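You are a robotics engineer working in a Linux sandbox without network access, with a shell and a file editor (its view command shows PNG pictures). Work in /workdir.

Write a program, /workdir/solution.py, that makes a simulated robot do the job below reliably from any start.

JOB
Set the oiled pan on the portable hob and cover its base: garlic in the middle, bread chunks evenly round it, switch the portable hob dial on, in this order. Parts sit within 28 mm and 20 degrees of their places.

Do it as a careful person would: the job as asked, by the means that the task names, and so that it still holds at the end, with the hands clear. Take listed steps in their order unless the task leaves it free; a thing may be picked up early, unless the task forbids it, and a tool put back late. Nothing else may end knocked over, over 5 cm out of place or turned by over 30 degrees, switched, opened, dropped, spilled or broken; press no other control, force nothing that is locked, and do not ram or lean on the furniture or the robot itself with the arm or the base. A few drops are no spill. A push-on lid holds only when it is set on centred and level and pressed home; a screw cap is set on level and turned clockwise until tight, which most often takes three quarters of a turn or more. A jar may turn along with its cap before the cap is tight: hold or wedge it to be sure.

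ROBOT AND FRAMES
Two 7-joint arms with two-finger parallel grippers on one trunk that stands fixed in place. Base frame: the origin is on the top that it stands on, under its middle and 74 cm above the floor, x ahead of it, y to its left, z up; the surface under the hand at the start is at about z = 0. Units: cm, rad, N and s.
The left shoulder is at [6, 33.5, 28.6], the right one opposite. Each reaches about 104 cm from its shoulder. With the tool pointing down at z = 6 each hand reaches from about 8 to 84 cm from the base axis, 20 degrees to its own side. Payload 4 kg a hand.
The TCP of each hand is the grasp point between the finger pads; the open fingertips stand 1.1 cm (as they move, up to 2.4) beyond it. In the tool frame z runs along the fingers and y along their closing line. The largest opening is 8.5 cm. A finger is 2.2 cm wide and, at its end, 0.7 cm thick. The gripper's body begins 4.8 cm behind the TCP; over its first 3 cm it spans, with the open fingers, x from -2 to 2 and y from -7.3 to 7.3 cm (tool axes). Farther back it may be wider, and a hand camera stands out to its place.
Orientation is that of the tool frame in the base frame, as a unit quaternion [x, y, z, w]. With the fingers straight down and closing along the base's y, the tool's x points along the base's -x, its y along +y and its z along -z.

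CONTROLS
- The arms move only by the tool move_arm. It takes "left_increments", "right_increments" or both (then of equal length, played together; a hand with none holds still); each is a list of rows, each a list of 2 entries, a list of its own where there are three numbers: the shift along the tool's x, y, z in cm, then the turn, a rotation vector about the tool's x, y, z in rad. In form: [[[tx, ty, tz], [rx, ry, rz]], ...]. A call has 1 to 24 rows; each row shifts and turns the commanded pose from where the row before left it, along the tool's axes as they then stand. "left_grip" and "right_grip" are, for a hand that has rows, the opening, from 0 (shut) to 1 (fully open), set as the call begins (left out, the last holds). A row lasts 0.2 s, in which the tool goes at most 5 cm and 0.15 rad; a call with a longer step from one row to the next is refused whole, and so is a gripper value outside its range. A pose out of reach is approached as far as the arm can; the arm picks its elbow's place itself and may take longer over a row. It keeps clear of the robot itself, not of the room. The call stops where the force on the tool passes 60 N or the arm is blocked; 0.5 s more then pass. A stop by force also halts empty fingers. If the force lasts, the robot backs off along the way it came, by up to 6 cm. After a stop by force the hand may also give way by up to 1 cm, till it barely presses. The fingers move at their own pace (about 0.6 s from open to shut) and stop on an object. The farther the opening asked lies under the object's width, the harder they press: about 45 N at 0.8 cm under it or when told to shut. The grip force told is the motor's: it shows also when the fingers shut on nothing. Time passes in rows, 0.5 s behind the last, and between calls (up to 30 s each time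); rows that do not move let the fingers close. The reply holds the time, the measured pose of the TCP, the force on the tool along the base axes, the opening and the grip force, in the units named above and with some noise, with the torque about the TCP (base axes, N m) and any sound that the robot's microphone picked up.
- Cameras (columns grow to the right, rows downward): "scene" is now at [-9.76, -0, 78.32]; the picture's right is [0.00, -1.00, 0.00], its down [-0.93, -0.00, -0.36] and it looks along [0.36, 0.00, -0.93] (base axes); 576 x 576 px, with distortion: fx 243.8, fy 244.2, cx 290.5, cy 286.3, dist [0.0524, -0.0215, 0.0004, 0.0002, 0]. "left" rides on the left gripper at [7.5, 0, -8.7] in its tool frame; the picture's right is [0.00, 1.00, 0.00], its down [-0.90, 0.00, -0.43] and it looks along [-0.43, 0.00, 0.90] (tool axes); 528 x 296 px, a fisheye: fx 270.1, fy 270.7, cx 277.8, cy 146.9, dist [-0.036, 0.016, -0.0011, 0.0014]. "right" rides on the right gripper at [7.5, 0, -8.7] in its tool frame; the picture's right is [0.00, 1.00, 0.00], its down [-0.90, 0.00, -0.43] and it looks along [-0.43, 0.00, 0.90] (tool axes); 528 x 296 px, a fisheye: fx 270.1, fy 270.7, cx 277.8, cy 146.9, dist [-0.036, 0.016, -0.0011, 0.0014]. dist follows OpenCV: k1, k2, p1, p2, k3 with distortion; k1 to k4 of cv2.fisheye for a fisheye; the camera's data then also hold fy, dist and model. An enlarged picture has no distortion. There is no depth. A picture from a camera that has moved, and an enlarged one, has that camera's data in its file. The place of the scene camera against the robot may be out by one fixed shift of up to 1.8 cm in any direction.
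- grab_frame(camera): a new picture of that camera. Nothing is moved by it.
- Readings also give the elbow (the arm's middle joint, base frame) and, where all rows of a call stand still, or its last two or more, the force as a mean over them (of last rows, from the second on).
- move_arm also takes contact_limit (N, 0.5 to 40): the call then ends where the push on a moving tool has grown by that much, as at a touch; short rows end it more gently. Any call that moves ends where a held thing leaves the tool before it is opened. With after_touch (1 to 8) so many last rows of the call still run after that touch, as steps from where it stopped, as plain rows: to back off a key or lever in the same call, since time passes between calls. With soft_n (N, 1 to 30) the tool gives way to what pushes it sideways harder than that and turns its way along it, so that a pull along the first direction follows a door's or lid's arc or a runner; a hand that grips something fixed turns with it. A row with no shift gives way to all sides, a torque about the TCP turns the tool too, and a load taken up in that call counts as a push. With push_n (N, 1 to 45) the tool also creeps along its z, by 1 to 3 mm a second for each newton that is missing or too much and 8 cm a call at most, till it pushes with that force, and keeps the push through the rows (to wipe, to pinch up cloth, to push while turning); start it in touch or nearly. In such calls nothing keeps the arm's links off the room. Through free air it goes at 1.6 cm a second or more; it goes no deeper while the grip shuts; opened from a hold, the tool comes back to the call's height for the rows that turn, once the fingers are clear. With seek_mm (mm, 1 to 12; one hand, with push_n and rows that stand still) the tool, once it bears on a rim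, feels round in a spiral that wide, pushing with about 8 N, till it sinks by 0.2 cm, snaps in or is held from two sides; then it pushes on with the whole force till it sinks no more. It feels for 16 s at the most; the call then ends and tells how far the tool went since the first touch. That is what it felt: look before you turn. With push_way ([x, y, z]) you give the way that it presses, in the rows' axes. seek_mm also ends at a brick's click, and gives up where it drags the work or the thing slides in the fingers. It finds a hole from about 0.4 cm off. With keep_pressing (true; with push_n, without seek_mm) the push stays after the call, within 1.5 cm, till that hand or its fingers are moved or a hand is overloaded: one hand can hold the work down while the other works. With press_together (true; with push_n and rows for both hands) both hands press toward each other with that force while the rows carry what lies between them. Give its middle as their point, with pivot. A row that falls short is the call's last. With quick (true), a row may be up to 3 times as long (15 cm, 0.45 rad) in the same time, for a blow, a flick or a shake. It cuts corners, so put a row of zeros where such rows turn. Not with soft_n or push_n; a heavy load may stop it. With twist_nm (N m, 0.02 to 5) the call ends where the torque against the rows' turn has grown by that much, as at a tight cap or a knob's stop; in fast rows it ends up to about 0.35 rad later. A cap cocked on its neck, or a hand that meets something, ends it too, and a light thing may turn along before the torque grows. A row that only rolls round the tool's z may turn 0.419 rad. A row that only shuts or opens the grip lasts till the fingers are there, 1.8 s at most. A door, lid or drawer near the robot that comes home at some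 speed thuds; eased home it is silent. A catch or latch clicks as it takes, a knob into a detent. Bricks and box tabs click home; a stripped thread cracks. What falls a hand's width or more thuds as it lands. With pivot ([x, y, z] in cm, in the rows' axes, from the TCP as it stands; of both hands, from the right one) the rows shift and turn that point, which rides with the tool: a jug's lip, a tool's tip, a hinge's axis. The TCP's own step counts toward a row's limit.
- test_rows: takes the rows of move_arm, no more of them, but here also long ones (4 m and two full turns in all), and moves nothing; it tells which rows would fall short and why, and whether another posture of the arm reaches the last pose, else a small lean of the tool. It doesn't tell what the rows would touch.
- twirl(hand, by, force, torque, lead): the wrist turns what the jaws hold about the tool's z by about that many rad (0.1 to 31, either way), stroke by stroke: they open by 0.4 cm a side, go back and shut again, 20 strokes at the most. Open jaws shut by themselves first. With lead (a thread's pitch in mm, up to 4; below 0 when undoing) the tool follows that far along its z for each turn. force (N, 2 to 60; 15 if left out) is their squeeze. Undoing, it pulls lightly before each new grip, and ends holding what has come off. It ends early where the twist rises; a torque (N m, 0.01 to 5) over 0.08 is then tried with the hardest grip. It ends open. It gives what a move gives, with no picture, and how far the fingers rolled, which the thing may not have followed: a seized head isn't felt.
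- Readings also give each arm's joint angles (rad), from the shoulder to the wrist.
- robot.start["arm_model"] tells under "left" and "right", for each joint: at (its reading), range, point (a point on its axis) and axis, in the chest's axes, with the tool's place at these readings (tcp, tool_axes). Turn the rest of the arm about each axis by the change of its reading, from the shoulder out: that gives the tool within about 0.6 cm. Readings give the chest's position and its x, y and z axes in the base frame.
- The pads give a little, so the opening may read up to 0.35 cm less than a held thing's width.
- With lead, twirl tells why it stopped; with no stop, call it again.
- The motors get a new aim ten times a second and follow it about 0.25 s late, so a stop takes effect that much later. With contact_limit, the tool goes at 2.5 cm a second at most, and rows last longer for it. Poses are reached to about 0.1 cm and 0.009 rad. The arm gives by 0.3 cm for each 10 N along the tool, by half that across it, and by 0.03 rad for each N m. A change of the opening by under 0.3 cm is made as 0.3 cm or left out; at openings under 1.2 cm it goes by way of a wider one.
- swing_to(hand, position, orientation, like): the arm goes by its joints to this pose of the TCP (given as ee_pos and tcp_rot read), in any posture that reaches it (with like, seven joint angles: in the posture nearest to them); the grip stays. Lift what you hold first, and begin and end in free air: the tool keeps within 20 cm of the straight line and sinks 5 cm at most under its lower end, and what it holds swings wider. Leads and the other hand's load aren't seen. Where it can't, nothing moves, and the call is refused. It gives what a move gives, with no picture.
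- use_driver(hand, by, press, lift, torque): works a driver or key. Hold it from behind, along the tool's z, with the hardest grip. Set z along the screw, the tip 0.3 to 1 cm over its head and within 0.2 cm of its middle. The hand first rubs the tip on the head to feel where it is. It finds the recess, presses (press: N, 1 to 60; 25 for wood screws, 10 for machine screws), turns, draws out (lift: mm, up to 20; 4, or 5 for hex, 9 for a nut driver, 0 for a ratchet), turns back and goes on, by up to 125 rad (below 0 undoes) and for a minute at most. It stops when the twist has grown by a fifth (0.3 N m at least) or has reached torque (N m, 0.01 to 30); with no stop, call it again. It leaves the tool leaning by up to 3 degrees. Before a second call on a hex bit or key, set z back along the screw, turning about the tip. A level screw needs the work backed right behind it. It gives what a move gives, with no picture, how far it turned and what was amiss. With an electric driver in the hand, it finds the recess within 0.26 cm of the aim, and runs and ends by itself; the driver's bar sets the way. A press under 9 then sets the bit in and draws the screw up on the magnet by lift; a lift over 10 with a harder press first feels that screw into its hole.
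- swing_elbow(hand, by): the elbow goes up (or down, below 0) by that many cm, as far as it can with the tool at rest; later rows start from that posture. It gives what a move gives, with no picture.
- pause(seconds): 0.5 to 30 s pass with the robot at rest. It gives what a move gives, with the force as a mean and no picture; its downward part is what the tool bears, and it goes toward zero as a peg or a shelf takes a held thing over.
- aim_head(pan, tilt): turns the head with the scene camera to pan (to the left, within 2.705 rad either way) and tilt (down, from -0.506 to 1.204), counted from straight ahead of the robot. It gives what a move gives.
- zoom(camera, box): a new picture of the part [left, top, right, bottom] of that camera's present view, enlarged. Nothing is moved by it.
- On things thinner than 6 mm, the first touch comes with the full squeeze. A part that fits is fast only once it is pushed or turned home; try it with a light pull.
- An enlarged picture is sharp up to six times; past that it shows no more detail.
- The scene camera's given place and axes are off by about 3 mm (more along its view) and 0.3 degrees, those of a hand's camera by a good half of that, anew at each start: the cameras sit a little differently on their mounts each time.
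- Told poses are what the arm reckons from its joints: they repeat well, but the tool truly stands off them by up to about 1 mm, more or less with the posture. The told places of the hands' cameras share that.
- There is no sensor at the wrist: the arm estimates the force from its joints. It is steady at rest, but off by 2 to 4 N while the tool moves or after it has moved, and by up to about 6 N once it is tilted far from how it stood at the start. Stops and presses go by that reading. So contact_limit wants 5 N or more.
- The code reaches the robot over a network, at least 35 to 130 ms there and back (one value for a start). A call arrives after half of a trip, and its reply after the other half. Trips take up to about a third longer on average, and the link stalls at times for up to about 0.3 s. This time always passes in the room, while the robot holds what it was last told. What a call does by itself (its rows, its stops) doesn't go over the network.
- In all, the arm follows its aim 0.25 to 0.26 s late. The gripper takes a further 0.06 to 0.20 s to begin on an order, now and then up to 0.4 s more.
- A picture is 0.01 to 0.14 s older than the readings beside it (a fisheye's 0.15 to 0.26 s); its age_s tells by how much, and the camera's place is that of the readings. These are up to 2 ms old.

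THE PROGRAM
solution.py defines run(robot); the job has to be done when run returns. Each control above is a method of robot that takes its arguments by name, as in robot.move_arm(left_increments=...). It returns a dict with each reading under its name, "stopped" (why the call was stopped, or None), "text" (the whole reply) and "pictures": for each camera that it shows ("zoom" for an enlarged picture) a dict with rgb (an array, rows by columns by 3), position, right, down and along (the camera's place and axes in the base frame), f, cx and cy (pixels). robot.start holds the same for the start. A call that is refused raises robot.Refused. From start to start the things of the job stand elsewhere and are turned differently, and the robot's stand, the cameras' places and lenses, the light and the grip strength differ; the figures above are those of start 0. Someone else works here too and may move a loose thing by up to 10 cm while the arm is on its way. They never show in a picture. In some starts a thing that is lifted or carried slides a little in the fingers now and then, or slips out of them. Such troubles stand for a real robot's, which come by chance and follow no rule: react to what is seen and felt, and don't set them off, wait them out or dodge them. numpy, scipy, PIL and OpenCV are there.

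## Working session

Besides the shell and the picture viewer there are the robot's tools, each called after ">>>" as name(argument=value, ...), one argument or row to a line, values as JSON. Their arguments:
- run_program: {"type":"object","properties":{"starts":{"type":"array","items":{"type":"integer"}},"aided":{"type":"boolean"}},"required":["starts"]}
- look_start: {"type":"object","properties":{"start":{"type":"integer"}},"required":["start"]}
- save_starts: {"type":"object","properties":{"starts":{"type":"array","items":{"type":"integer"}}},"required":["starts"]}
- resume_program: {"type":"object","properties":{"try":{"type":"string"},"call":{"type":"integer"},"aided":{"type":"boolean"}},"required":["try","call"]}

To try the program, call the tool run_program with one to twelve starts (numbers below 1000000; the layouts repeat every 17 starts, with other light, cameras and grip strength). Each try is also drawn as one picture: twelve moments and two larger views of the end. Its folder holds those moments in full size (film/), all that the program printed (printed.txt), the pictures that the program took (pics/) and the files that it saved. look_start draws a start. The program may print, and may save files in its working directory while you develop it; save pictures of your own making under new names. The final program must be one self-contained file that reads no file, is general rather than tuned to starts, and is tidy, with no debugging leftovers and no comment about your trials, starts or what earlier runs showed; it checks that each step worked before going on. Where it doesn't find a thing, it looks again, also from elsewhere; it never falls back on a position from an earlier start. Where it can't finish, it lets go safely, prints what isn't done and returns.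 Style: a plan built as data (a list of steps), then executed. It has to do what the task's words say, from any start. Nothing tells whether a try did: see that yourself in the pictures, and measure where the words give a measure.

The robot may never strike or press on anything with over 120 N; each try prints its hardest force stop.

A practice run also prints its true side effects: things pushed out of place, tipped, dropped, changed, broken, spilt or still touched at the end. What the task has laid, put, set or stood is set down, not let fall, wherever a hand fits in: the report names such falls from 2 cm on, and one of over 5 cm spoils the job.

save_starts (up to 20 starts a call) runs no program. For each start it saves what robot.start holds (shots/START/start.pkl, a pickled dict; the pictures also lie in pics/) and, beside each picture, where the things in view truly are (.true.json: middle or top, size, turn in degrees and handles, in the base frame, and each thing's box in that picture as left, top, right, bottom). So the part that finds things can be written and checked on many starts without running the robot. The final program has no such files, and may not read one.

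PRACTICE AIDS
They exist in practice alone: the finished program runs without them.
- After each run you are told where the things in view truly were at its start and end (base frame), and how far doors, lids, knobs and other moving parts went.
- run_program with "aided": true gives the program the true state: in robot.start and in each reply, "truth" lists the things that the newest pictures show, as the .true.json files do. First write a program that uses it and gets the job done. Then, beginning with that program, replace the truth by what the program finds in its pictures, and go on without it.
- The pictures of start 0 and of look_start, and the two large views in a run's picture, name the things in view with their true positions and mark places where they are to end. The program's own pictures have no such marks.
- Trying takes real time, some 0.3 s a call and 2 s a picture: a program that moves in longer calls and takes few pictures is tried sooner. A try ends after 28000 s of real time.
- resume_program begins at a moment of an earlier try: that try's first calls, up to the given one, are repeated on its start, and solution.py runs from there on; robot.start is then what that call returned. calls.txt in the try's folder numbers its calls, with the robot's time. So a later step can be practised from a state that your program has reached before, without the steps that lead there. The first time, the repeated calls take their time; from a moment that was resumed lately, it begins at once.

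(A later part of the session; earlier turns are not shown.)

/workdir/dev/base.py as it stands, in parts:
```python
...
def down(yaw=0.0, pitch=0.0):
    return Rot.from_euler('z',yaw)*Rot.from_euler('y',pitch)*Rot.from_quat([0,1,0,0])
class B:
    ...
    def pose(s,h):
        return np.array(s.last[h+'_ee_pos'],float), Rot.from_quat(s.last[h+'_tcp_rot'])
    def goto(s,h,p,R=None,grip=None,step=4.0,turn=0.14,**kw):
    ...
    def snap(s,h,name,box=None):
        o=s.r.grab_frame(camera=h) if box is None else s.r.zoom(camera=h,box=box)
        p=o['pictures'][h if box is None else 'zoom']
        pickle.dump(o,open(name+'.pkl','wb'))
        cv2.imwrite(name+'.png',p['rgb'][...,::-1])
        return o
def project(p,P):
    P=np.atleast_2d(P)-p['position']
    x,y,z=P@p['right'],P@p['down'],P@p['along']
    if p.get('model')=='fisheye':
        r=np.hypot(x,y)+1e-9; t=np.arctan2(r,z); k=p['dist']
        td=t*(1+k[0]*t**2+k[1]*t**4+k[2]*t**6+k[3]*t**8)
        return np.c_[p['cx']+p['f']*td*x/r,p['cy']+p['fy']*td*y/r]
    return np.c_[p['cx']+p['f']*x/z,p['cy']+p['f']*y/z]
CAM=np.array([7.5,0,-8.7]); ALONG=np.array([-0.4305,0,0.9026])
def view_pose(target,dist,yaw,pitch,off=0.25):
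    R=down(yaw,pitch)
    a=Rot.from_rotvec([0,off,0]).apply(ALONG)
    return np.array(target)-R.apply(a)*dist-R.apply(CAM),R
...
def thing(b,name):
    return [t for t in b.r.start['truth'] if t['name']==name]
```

View /workdir/dev/v.png

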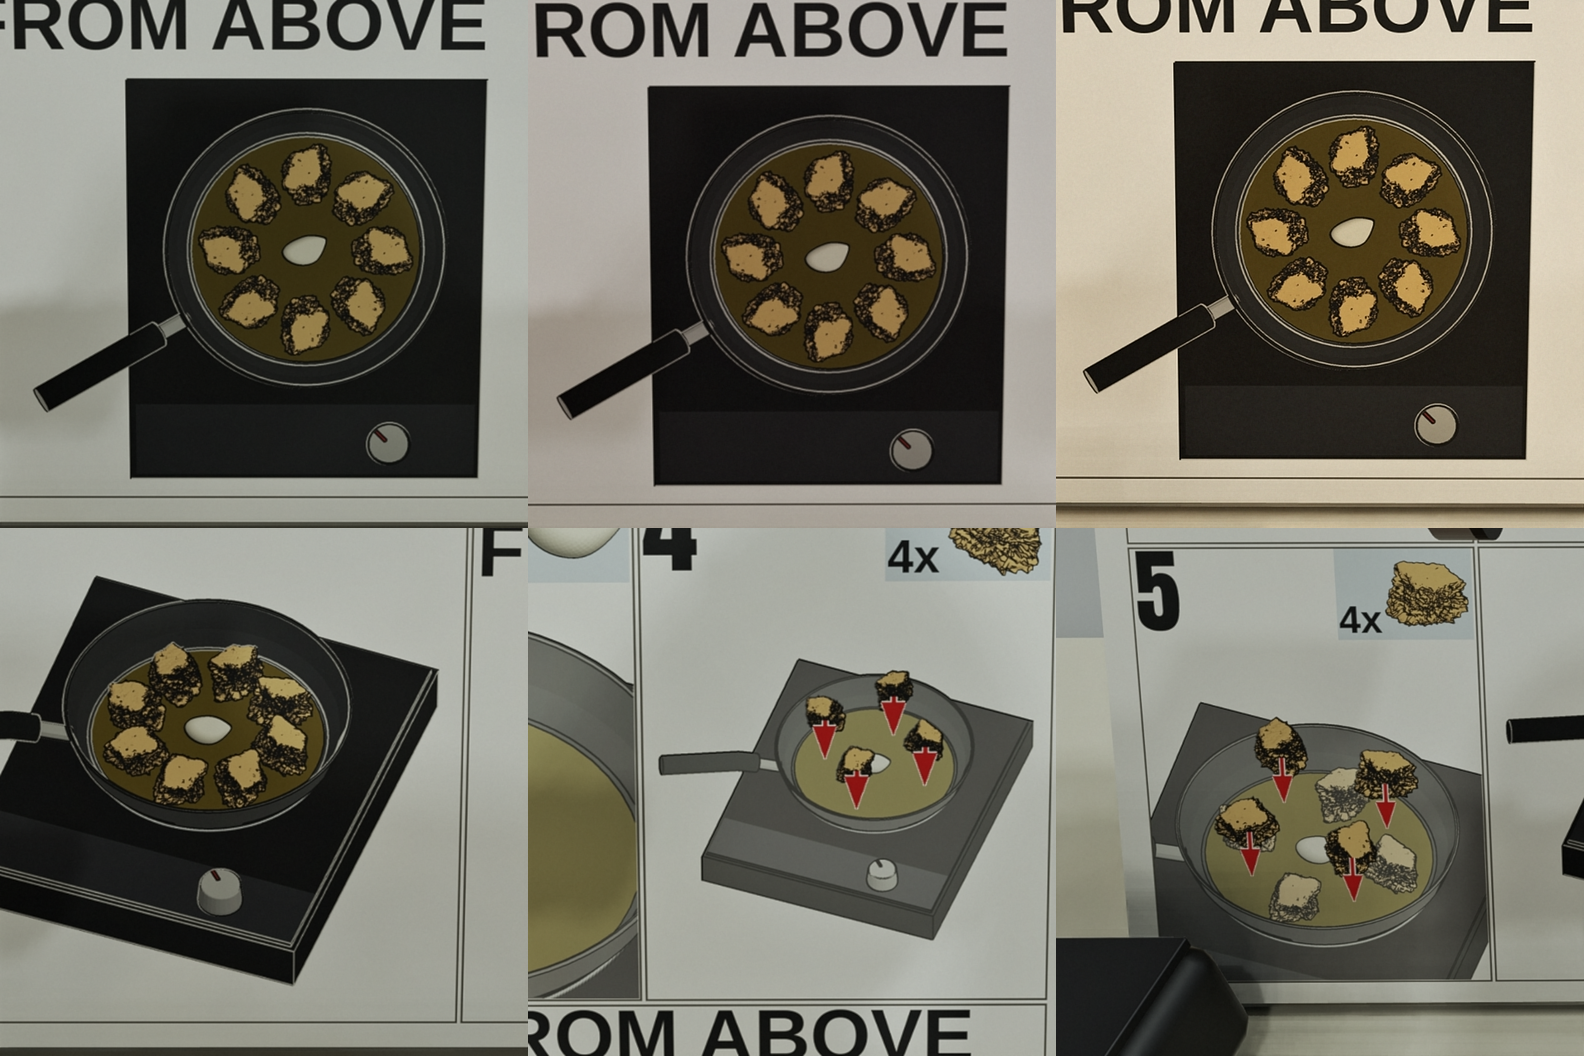

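View /workdir/dev/v2.png

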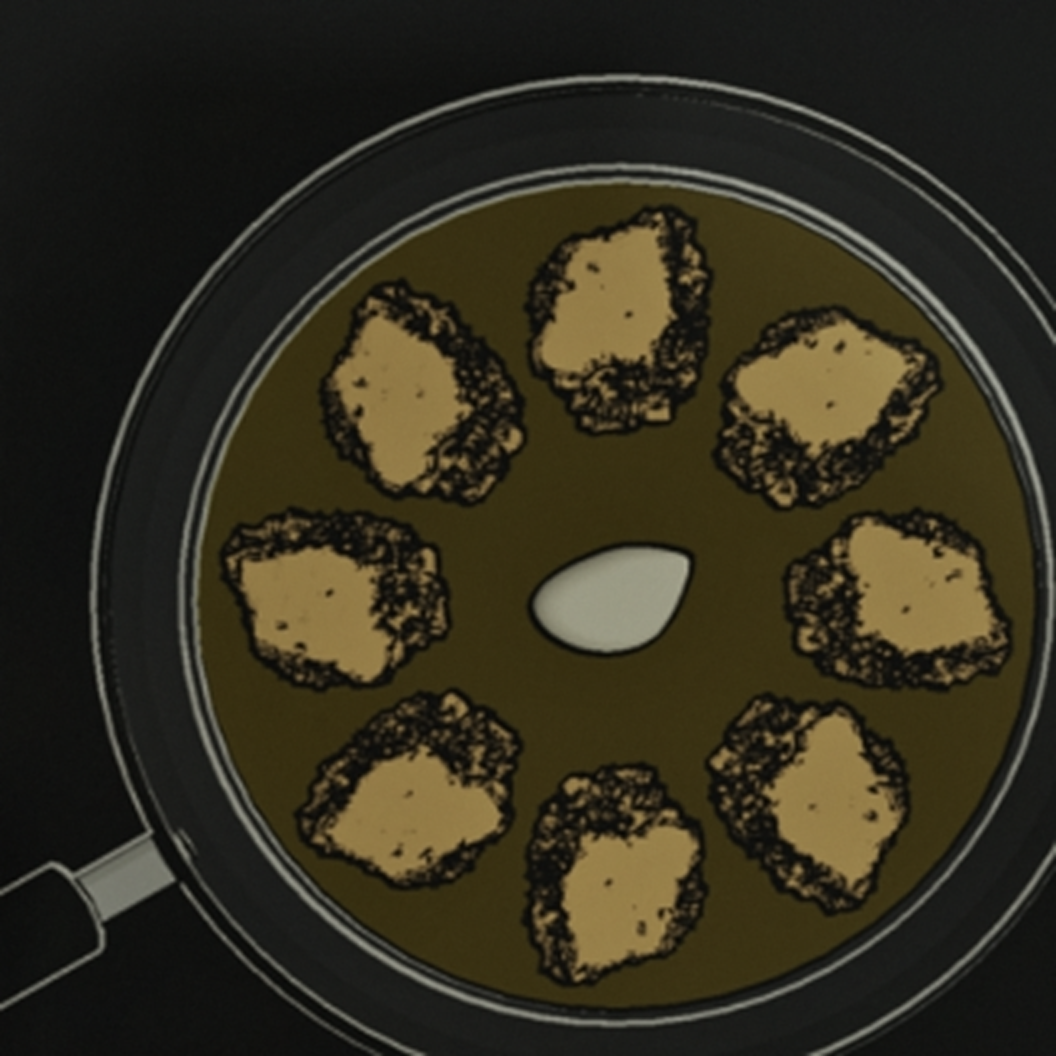

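```bash
cd /workdir
cat dev/base.py > solution.py; cat >> solution.py <<'E'
def swing(b,h,p,R):
    try:
        b.last=b.r.swing_to(hand=h,position=list(map(float,p)),orientation=R.as_quat().tolist()); return True
    except b.r.Refused as e:
        print('refused',str(e)[:150]); return False
def zoom_only(b,h,name,P,half,ref):
    p0,R=b.pose(h)
    p=dict(ref); p['position']=p0+R.apply(CAM); p['along']=R.apply(ALONG); p['right']=R.apply([0,1,0]); p['down']=np.cross(p['along'],p['right'])
    u,v=project(p,P)[0]; r=half/np.linalg.norm(P-p['position'])*p['f']
    return b.snap(h,name,[int(max(0,u-r)),int(max(0,v-r)),int(min(528,u+r)),int(min(296,v+r))])
def run(robot):
    b=B(robot)
    b.goto('right',[35,-60,40],down())
    ref={k:v for k,v in robot.start['pictures']['left'].items() if k!='rgb'}
    C=min(thing(b,'bread chunk'),key=lambda t:np.linalg.norm(np.array(t['centre'][:2])-[31.5,-18.2]))
    G=thing(b,'garlic clove')[0]
    print(C,G)
    for az in range(0,360,30):
        for k,(pitch,off,d) in enumerate([(0.2,0.25,20),(-0.15,0.15,20),(-0.6,0.1,21)]):
            if k==0 and az%90: continue
            if k==1 and az%60: continue
            p,R=view_pose(C['centre'],d,np.radians(az),pitch,off)
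            if swing(b,'left',p+[0,0,8],R):
                b.goto('left',p,R)
                zoom_only(b,'left',f'c_{az}_{k}',np.array(C['centre']),3.6,ref)
                zoom_only(b,'left',f'g_{az}_{k}',np.array(G['centre']),3.0,ref) if False else None
                b.goto('left',p+[0,0,8],R)
E
```

```text
(no output)
```

>>> run_program(
  starts=[4],
  aided=true,
)

```text
start 4: the program ran to its end; ended at 108 s after 77 calls; force stops 0; side effects: none; picture: runs/005_start4/film.png
truly, at the start (base frame, cm): oiled pan middle [38.0, 36.0, 3.3], turned 60.0 degrees; garlic clove middle [21.0, -17.0, 0.9], turned 97.0 degrees; bread chunk middle [37.9, -7.2, 3.1], turned -143.0 degrees; bread chunk middle [23.8, -36.4, 1.5], turned 83.0 degrees; bread chunk middle [33.5, -36.5, 1.5], turned -89.0 degrees; bread chunk middle [40.8, -35.8, 1.5], turned -124.0 degrees; bread chunk middle [36.5, -26.2, 3.1], turned -9.0 degrees; bread chunk middle [31.5, -18.2, 3.1], turned -38.0 degrees; bread chunk middle [44.9, -19.1, 3.1], turned 86.0 degrees; bread chunk middle [26.2, -7.2, 3.1], turned 169.0 degrees; portable hob dial middle [23.8, 1.9, 6.3], turned to 0.0 degrees (shut 0.0, open 90.0); leaflet middle [62.5, -26.0, 13.3], turned -91.0 degrees; bread board middle [37.2, -18.6, 0.8], turned -94.0 degrees
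truly, at the end (base frame, cm): oiled pan middle [38.0, 36.0, 3.3], turned 60.0 degrees; garlic clove middle [21.0, -17.0, 0.9], turned 97.0 degrees; bread chunk middle [37.9, -7.2, 3.1], turned -143.0 degrees; bread chunk middle [23.8, -36.4, 1.5], turned 83.0 degrees; bread chunk middle [33.5, -36.5, 1.5], turned -89.0 degrees; bread chunk middle [40.8, -35.8, 1.5], turned -124.0 degrees; bread chunk middle [36.5, -26.2, 3.1], turned -9.0 degrees; bread chunk middle [31.5, -18.2, 3.1], turned -38.0 degrees; bread chunk middle [44.9, -19.1, 3.1], turned 86.0 degrees; bread chunk middle [26.2, -7.2, 3.1], turned 169.0 degrees; portable hob dial middle [23.8, 1.9, 6.3], turned to 0.0 degrees (shut 0.0, open 90.0); bread board middle [37.2, -18.6, 0.8], turned -94.0 degrees; leaflet middle [62.5, -26.0, 13.3], turned -91.0 degrees
truly, parts that move: portable hob dial turns from 0 (shut) to 90 (open) degrees: 0 at the start, 0 to 0 on the way, 0 at the end
{'name': 'bread chunk', 'centre': [31.5, -18.2, 3.1], 'size': [4.7, 3.8, 3.0], 'yaw': -38.0, 'tilt': 0, 'foot_top_z': [1.6, 4.6]} {'name': 'garlic clove', 'centre': [21.0, -17.0, 0.9], 'size': [3.5, 2.2, 1.7], 'yaw': 97.0, 'tilt': 0, 'foot_top_z': [0.0, 1.8]}
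refused it found no way there; nothing moved
refused it found no way there; nothing moved
refused it found no way there; nothing moved
refused it found no way there; nothing moved
```

```bash
cd /workdir; cat > dev/mont.py <<'E'
import sys,glob,cv2,numpy as np
def mont(files,cols,size,out='dev/v.png',label=True):
    ims=[]
    for f in files:
        im=cv2.imread(f) if isinstance(f,str) else f
        h,w=im.shape[:2]; im=cv2.resize(im,(size,int(size*h/w)),interpolation=cv2.INTER_AREA if w>size else cv2.INTER_CUBIC)
        if label and isinstance(f,str): cv2.putText(im,f.split('/')[-1][:-4],(3,14),0,0.45,(255,0,255),1)
        ims.append(im)
    H=max(i.shape[0] for i in ims)
    ims=[np.pad(i,((0,H-i.shape[0]),(0,0),(0,0))) for i in ims]
    while len(ims)%cols: ims.append(ims[0]*0)
    cv2.imwrite(out,np.vstack([np.hstack(ims[i:i+cols]) for i in range(0,len(ims),cols)]))
if __name__=='__main__':
    mont(sys.argv[3:],int(sys.argv[1]),int(sys.argv[2]))
E
python dev/mont.py 6 250 runs/005_start4/c_*.png
```

```text
(no output)
```

View /workdir/dev/v.png

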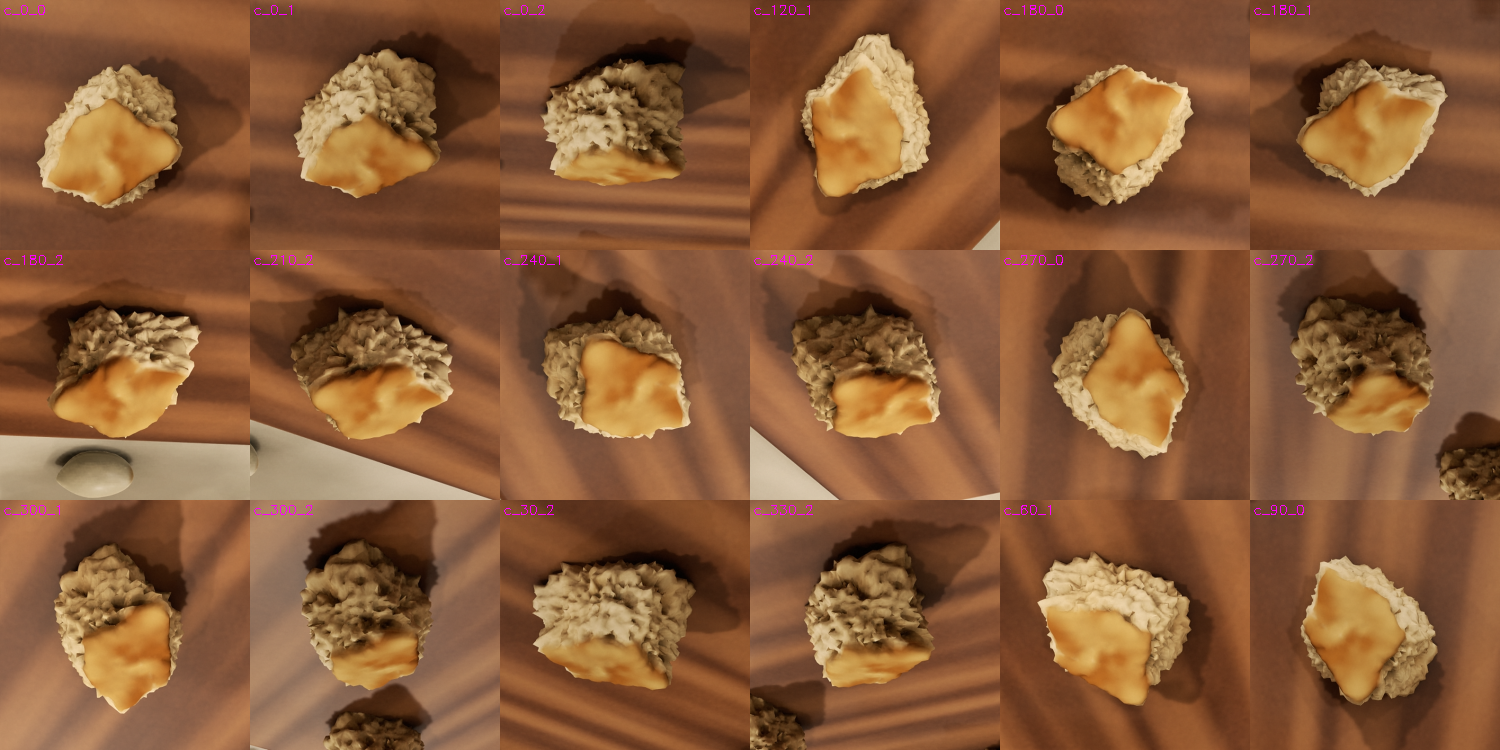

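```bash
cd /workdir; cat >> dev/base.py <<'E'
def swing(b,h,p,R):
    try:
        b.last=b.r.swing_to(hand=h,position=list(map(float,p)),orientation=R.as_quat().tolist()); return True
    except b.r.Refused as e:
        print('refused',str(e)[:150]); return False
def zoom_only(b,h,name,P,half):
    p0,R=b.pose(h)
    p={k:v for k,v in b.r.start['pictures'][h].items() if k!='rgb'}; p['position']=p0+R.apply(CAM); p['along']=R.apply(ALONG); p['right']=R.apply([0,1,0]); p['down']=np.cross(p['along'],p['right'])
    u,v=project(p,P)[0]; r=half/np.linalg.norm(P-p['position'])*p['f']
    return b.snap(h,name,[int(max(0,u-r)),int(max(0,v-r)),int(min(528,u+r)),int(min(296,v+r))])
E
cat dev/base.py > solution.py; cat >> solution.py <<'E'
def run(robot):
    b=B(robot)
    b.goto('right',[35,-60,40],down())
    G=thing(b,'garlic clove')[0]; P=thing(b,'oiled pan')[0]; D=thing(b,'portable hob dial')[0]
    def shoot(name,c,az,pitch,off,d,half):
        p,R=view_pose(c,d,np.radians(az),pitch,off)
        if swing(b,'left',p+[0,0,8],R):
            b.goto('left',p,R)
            if half: zoom_only(b,'left',name,np.array(c),half)
            else: b.snap('left',name)
            b.goto('left',p+[0,0,8],R)
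    c=P['centre']
    shoot('p_top',c,0,0.45,0.1,45,0)
    shoot('p_top2',c,-30,0.45,0.1,35,0)
    shoot('p_side',c,60,-0.7,0.1,30,0)
    shoot('p_side2',c,-30,-0.7,0.1,30,0)
    shoot('d_top',D['centre'],0,0.3,0.15,22,5)
    shoot('d_side',D['centre'],180,-0.7,0.1,22,5)
    shoot('d_side2',D['centre'],-90,-0.7,0.1,22,5)
    for az in range(0,360,45):
        for k,(pitch,off,d) in enumerate([(0.2,0.25,20),(-0.15,0.15,20),(-0.6,0.1,21)]):
            if k==0 and az%180: continue
            if k==1 and az%90: continue
            shoot(f'g_{az}_{k}',G['centre'],az,pitch,off,d,2.6)
E
```

```text
(no output)
```

>>> run_program(
  starts=[2],
  aided=true,
)

```text
start 2: the program ran to its end; ended at 142 s after 70 calls; force stops 0; side effects: none; picture: runs/006_start2/film.png
truly, at the start (base frame, cm): oiled pan middle [32.2, 36.4, 3.3], turned -73.0 degrees; garlic clove middle [33.0, -24.1, 2.5], turned -78.0 degrees; bread chunk middle [23.8, -24.9, 3.1], turned 137.0 degrees; bread chunk middle [22.1, -32.8, 2.3], turned -168.0 degrees; bread chunk middle [35.2, -15.0, 3.1], turned -3.0 degrees; bread chunk middle [44.2, -36.6, 1.5], turned 25.0 degrees; bread chunk middle [35.6, -30.2, 3.1], turned -1.0 degrees; bread chunk middle [42.2, -7.8, 2.1], turned -45.0 degrees; bread chunk middle [18.0, -11.6, 1.5], turned 170.0 degrees; bread chunk middle [26.5, -14.7, 3.1], turned 2.0 degrees; portable hob dial middle [23.8, 1.9, 6.3], turned to 0.0 degrees (shut 0.0, open 90.0); leaflet middle [61.9, -19.5, 13.3], turned -89.0 degrees; bread board middle [35.3, -22.6, 0.8], turned -87.0 degrees
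truly, at the end (base frame, cm): oiled pan middle [32.2, 36.4, 3.3], turned -73.0 degrees; garlic clove middle [33.0, -24.1, 2.5], turned -78.0 degrees; bread chunk middle [23.8, -24.9, 3.1], turned 137.0 degrees; bread chunk middle [22.1, -32.8, 2.3], turned -168.0 degrees; bread chunk middle [35.2, -15.0, 3.1], turned -3.0 degrees; bread chunk middle [44.2, -36.6, 1.5], turned 25.0 degrees; bread chunk middle [35.6, -30.2, 3.1], turned -1.0 degrees; bread chunk middle [42.2, -7.8, 2.1], turned -45.0 degrees; bread chunk middle [18.0, -11.6, 1.5], turned 170.0 degrees; bread chunk middle [26.5, -14.7, 3.1], turned 2.0 degrees; portable hob dial middle [23.8, 1.9, 6.3], turned to 0.0 degrees (shut 0.0, open 90.0); bread board middle [35.3, -22.6, 0.8], turned -87.0 degrees; leaflet middle [61.9, -19.5, 13.3], turned -89.0 degrees
truly, parts that move: portable hob dial turns from 0 (shut) to 90 (open) degrees: 0 at the start, 0 to 0 on the way, 0 at the end
refused it found no way there; nothing moved
refused it found no way there; nothing moved
refused it found no way there; nothing moved
refused it found no way there; nothing moved
refused it found no way there; nothing moved
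```

```bash
cd /workdir; d=$(ls -d runs/*_start2 | tail -1); python dev/mont.py 7 210 $d/g_*.png $d/d_*.png; cp dev/v.png dev/v2.png;  python dev/mont.py 2 750 $d/p_*.png
```

```text
(no output)
```

View /workdir/dev/v.png

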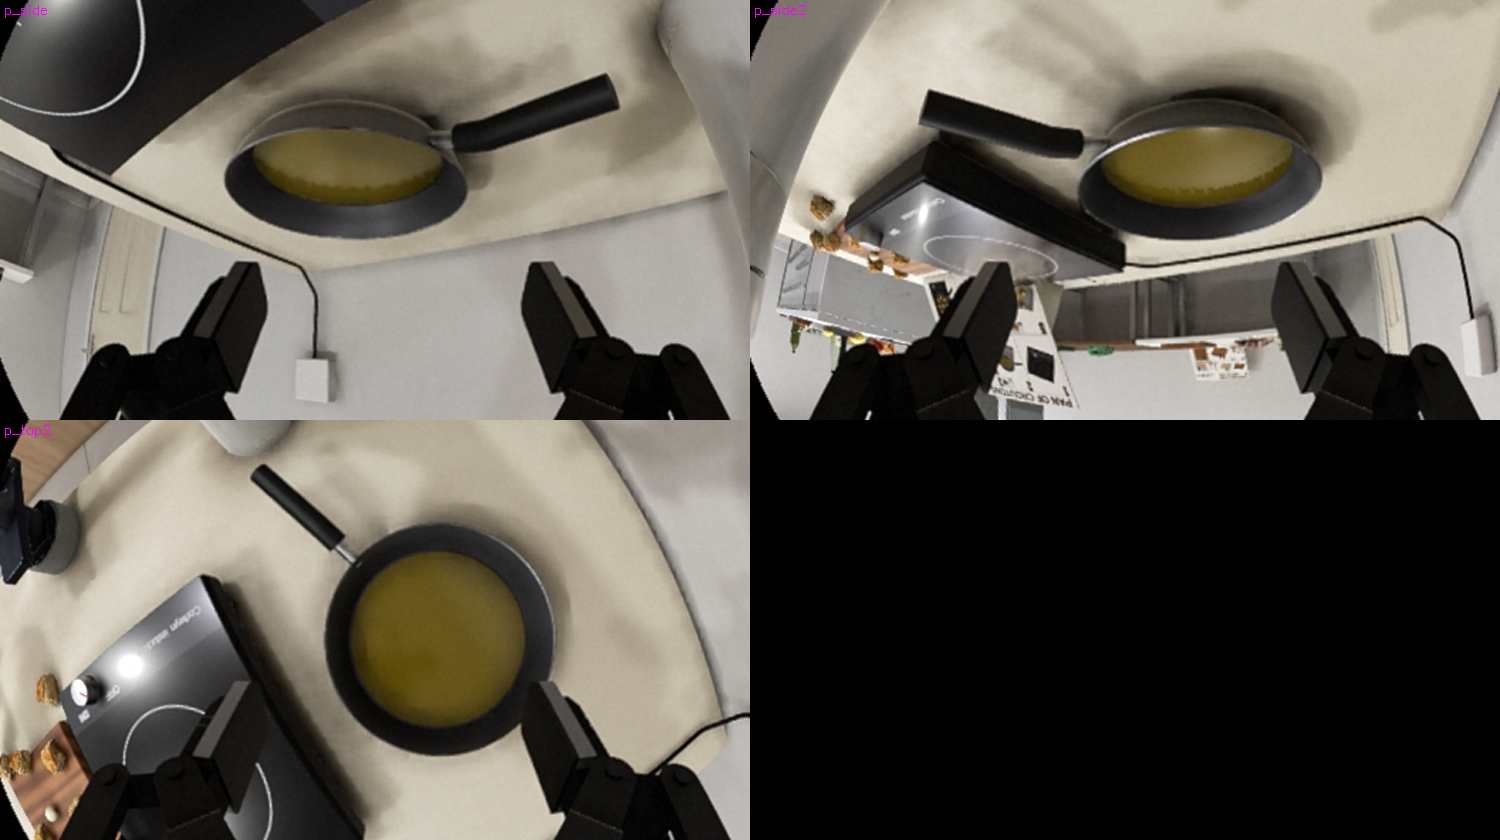

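View /workdir/dev/v2.png

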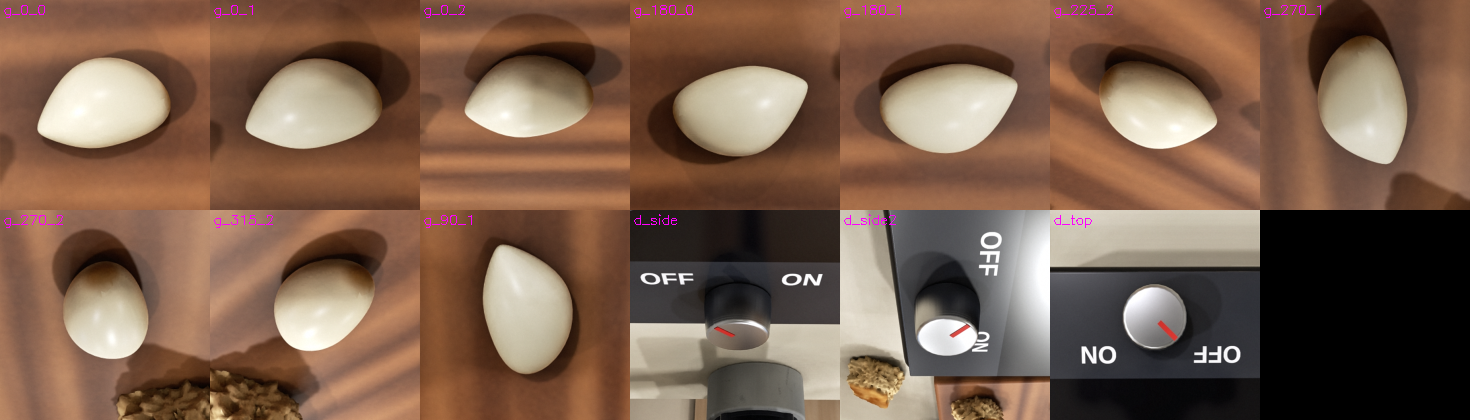

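```bash
cd /workdir; cat > dev/geo.py <<'E'
import pickle,numpy as np,cv2,sys
sys.path.insert(0,'dev')
from base import *
def load(f):
    o=pickle.load(open(f,'rb')); return list(o['pictures'].values())[0]
def rays(p,uv):
    uv=np.atleast_2d(np.array(uv,float))
    x=(uv[:,0]-p['cx'])/p['f']; y=(uv[:,1]-p['cy'])/p.get('fy',p['f'])
    if p.get('model')=='fisheye':
        td=np.hypot(x,y)+1e-9;t=td.copy();k=p['dist']
        for _ in range(8): t=td/(1+k[0]*t**2+k[1]*t**4+k[2]*t**6+k[3]*t**8)
        x,y,z=x/td*np.sin(t),y/td*np.sin(t),np.cos(t)
    else: z=np.ones_like(x)
    d=np.outer(x,p['right'])+np.outer(y,p['down'])+np.outer(z,p['along'])
    return d/np.linalg.norm(d,axis=1)[:,None]
def hit(p,uv,z):
    d=rays(p,uv); return p['position']+d*((z-p['position'][2])/d[:,2])[:,None]
def plane(p,o,ex,ey,w,h,res):
    a,b=np.meshgrid(np.arange(0,w,res),np.arange(0,h,res))
    P=np.array(o)+a[...,None]*np.array(ex)+b[...,None]*np.array(ey)
    uv=project(p,P.reshape(-1,3)).reshape(*a.shape,2).astype(np.float32)
    return cv2.remap(p['rgb'],uv[...,0],uv[...,1],cv2.INTER_CUBIC)
E
cat > dev/t1.py <<'E'
from geo import *
a=np.radians(-73-90); h=np.array([np.cos(a),np.sin(a),0]); c=np.array([32.2,36.4,0])-6.4*h
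ims=[]
def circ(c,r,z): t=np.linspace(0,2*np.pi,60); return np.c_[c[0]+r*np.cos(t),c[1]+r*np.sin(t),t*0+z]
for n in ['p_side','p_side2','p_top2']:
    p=load(f'runs/006_start2/{n}.pkl')
    if n!='p_top2':
        im=plane(p,c-12*h+[0,0,9],h,[0,0,-1],38,10,0.03)
        for x in range(-12,26,2): cv2.line(im,(int((x+12)/.03),0),(int((x+12)/.03),8),(255,0,0)); cv2.putText(im,str(x),(int((x+12)/.03),20),0,.4,(255,0,0))
        for z in range(0,9): cv2.line(im,(0,int((9-z)/.03)),(1300,int((9-z)/.03)),(0,255,0)); cv2.putText(im,str(z),(0,int((9-z)/.03)),0,.4,(255,0,0))
    else:
        im=cv2.resize(p['rgb'],None,fx=3,fy=3,interpolation=cv2.INTER_CUBIC)
        for r,z in [(10.8,4.5),(8.6,0.5)]:
            for u in project(p,circ(c,r,z)): cv2.circle(im,tuple(((u+.5)*3).astype(int)),1,(255,0,0),-1)
        im=im[50:750,100:1367]
    ims.append(im[:,:1266])
cv2.imwrite('dev/v.png',np.vstack(ims)[...,::-1])
# hob
p=load('runs/003_start0/hob.pkl'); 
from scipy.optimize import least_squares
q=load('runs/003_start0/dial.pkl'); r=load('runs/003_start0/board.pkl')
o=[np.array(plane(k,[50,22,5.3],[0,-1,0],[-1,0,0],36,38,0.08)) for k in (p,q,r)]
for im in o:
    for x in range(15,51,5): cv2.putText(im,str(x),(0,int((50-x)/.08)),0,.4,(255,0,0)); cv2.line(im,(0,int((50-x)/.08)),(450,int((50-x)/.08)),(255,0,0))
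    for y in range(-10,21,5): cv2.putText(im,str(y),(int((22-y)/.08),10),0,.4,(255,0,0)); cv2.line(im,(int((22-y)/.08),0),(int((22-y)/.08),500),(255,0,0))
cv2.imwrite('dev/v2.png',np.hstack(o)[...,::-1])
E
PYTHONPATH=dev python dev/t1.py
```

```text
Traceback (most recent call last):
  File "/workdir/dev/t1.py", line 1, in <module>
    from geo import *
  File "/workdir/dev/geo.py", line 1, in <module>
    import pickle,numpy as np,cv2,sys
ModuleNotFoundError: No module named 'cv2'
```

View /workdir/dev/v.png

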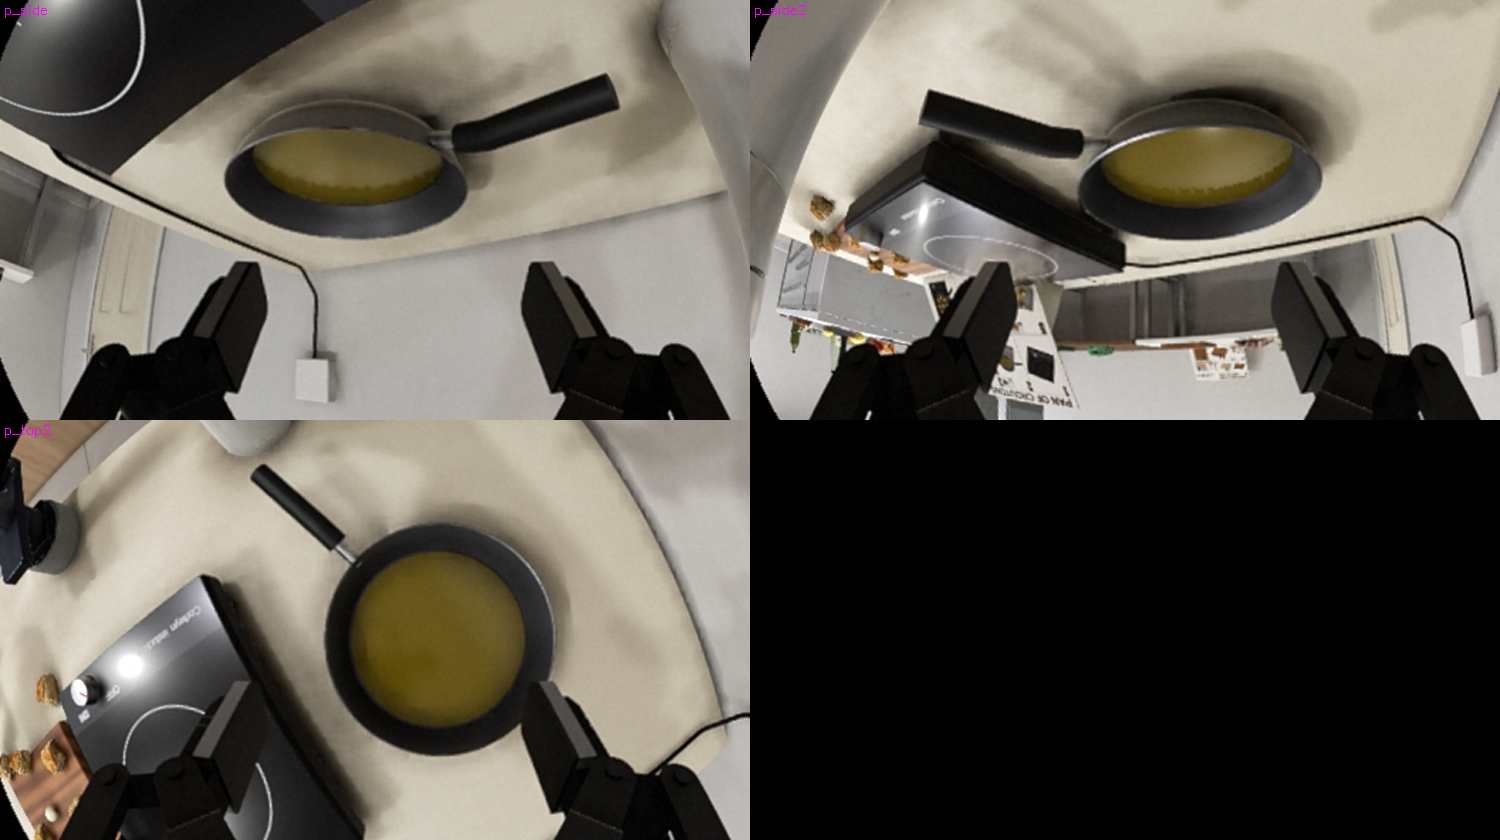

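View /workdir/dev/v2.png

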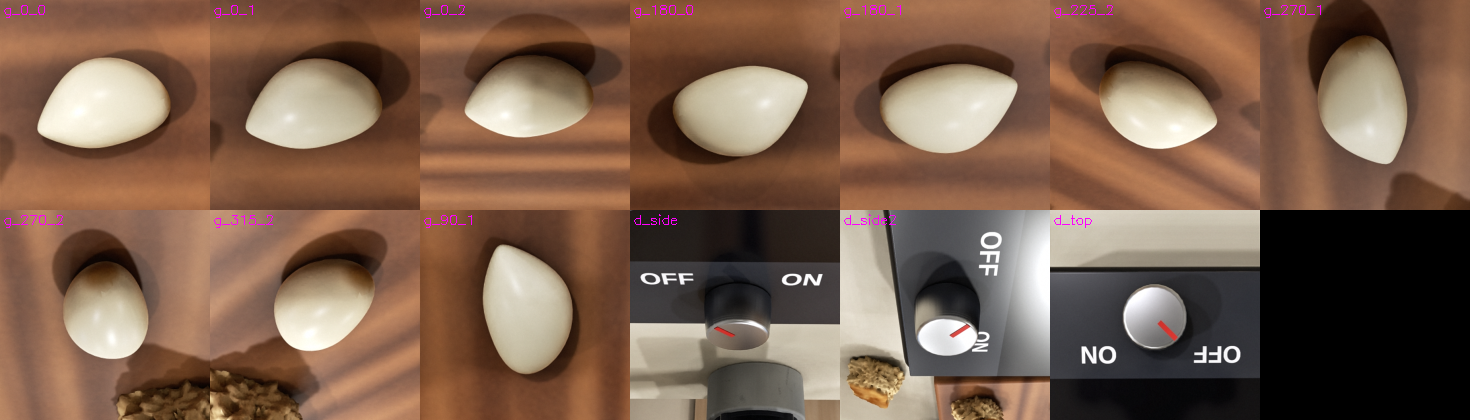

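```bash
cd /workdir; echo $PYTHONPATH; python dev/t1.py && python -c "
import cv2,numpy as np
a=cv2.imread('dev/v.png');b=cv2.imread('dev/v2.png')
b=cv2.resize(b,(a.shape[1],int(b.shape[0]*a.shape[1]/b.shape[1])))
cv2.imwrite('dev/v.png',np.vstack([a,b]))"
```

```text
(no output)
```

View /workdir/dev/v.png

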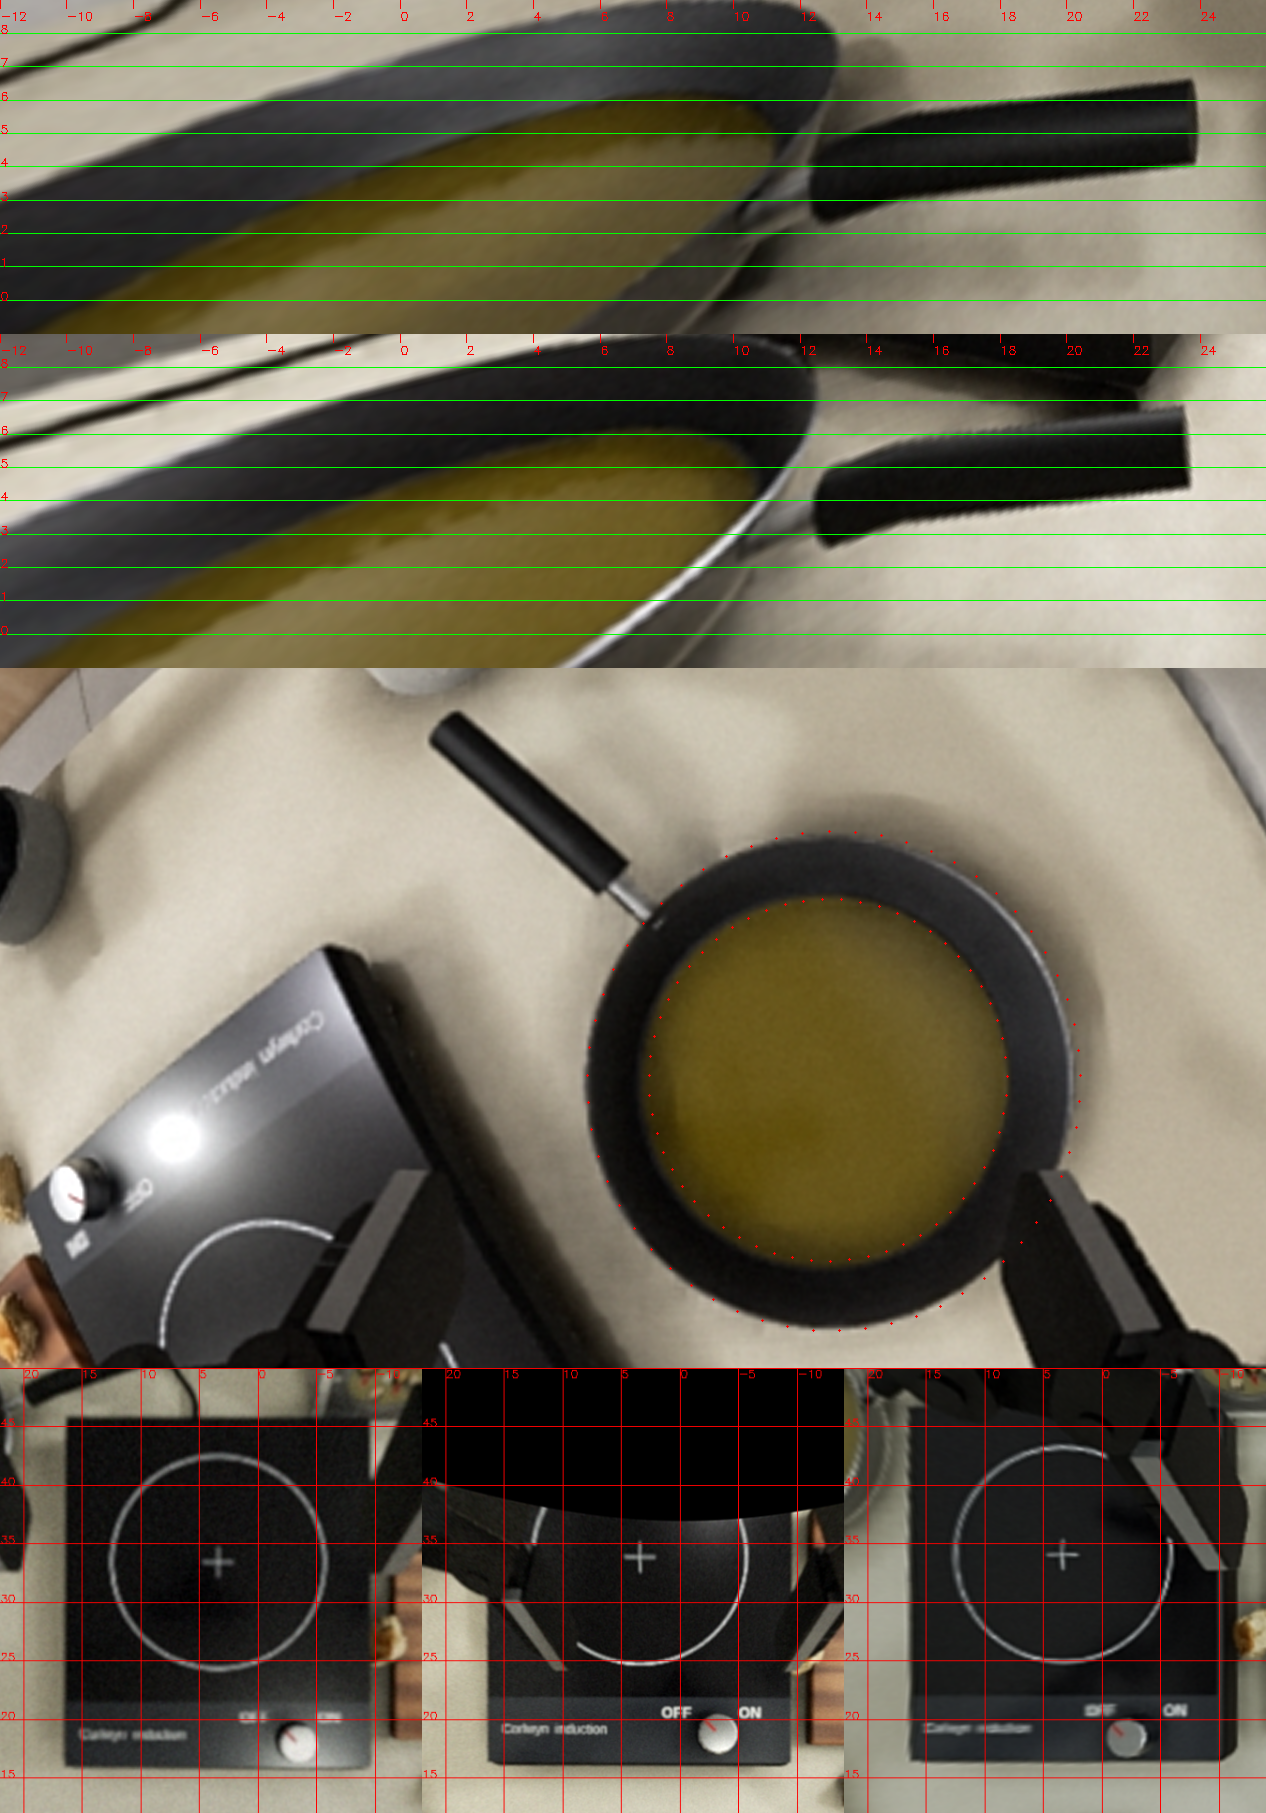

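```bash
cd /workdir
cat >> dev/base.py <<'E'
def tr(b,name,near=None):
    o=b.r.grab_frame(camera='scene'); T=[t for t in o['truth'] if t['name']==name]
    if near is not None: T=sorted(T,key=lambda t:np.linalg.norm(np.array(t['centre'])-near))[:1]
    return [(t['centre'],t.get('yaw',t.get('now')),t.get('tilt'),t.get('size')) for t in T]
def rd(b,h,s=''):
    o=b.last; print(s,o['time'],o[h+'_ee_pos'],'F',o[h+'_ft_force'],'M',o[h+'_moment'],'w',o[h+'_width'],'g',o[h+'_grasp_force'],o['stopped'], [l for l in o['text'].split('\n') if 'sound' in l or 'hear' in l])
def grip(b,h,w,n=1):
    b.last=b.r.move_arm(**{h+'_increments':[[[0,0,0],[0,0,0]]]*n,h+'_grip':w/8.5})
E
cat dev/base.py > solution.py; cat >> solution.py <<'E'
def run(robot):
    b=B(robot)
    P=thing(b,'oiled pan')[0]; D=np.array(thing(b,'portable hob dial')[0]['centre'])
    a=np.radians(P['yaw']-90); h=np.array([np.cos(a),np.sin(a),0]); c=np.array(P['centre'])*[1,1,0]-6.4*h
    H=D+[15,6.5,0]; H[2]=5.2
    g=c+13.8*h+[0,0,4.0]
    R=down(a)
    b.goto('right',[40,-30,35])
    swing(b,'left',g+[0,0,20],R); print(b.last['text'])
    b.goto('left',g,R,grip=0.6); rd(b,'left','at')
    grip(b,'left',0); rd(b,'left','shut'); print(tr(b,'oiled pan'))
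    b.goto('left',g+[0,0,3],step=1); rd(b,'left','up3'); print(tr(b,'oiled pan'))
    b.goto('left',g+[0,0,12],step=2); rd(b,'left','up12'); print(tr(b,'oiled pan'))
    b.last=robot.pause(seconds=2); rd(b,'left','pause'); print(tr(b,'oiled pan'))
    b.snap('left','held')
    a2=np.radians(120); g2=H+13.8*np.array([np.cos(a2),np.sin(a2),0])+[0,0,4.0]
    b.goto('left',g2+[0,0,7],down(a2),step=2,turn=0.1); rd(b,'left','over'); print(tr(b,'oiled pan'))
    b.goto('left',g2+[0,0,1],step=1); rd(b,'left','near'); print(tr(b,'oiled pan'))
    b.goto('left',g2,step=0.3); rd(b,'left','down'); print(tr(b,'oiled pan'))
    grip(b,'left',5); rd(b,'left','open'); print(tr(b,'oiled pan'))
    b.goto('left',g2+[0,0,20]); b.goto('left',[35,40,30])
    C=min(thing(b,'bread chunk'),key=lambda t:np.linalg.norm(np.array(t['centre'][:2])-[35,-18.2]))
    g=np.array(C['centre'])+[0,0,0.6]; R=down(np.radians(C['yaw']))
    swing(b,'right',g+[0,0,15],R); b.goto('right',g,R,grip=5.5/8.5)
    for w in [4.5,4.1,3.8,3.5,3.2,2.9,2.5]:
        grip(b,'right',w); rd(b,'right',f'w{w}'); print(tr(b,'bread chunk',g))
    b.snap('right','heldc')
    b.goto('right',g+[0,0,10]); rd(b,'right','up'); print(tr(b,'bread chunk',g+[0,0,10]))
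    b.goto('right',g); grip(b,'right',5.5); b.goto('right',g+[0,0,15]); print(tr(b,'bread chunk',g))
    zoom_only(b,'right','after',g,4)
    R=down(0)
    swing(b,'right',D+[0,0,15],R); b.goto('right',D+[0,0,1.2],R,grip=5.5/8.5); rd(b,'right','dial')
    grip(b,'right',0); rd(b,'right','dial')
    for k in range(1,11):
        b.goto('right',D+[0,0,1.2],down(-np.radians(10*k)),twist_nm=0.5); rd(b,'right',f'turn{k}'); print(tr(b,'portable hob dial'))
    grip(b,'right',5.5); b.goto('right',D+[0,0,20])
E
```

```text
(no output)
```

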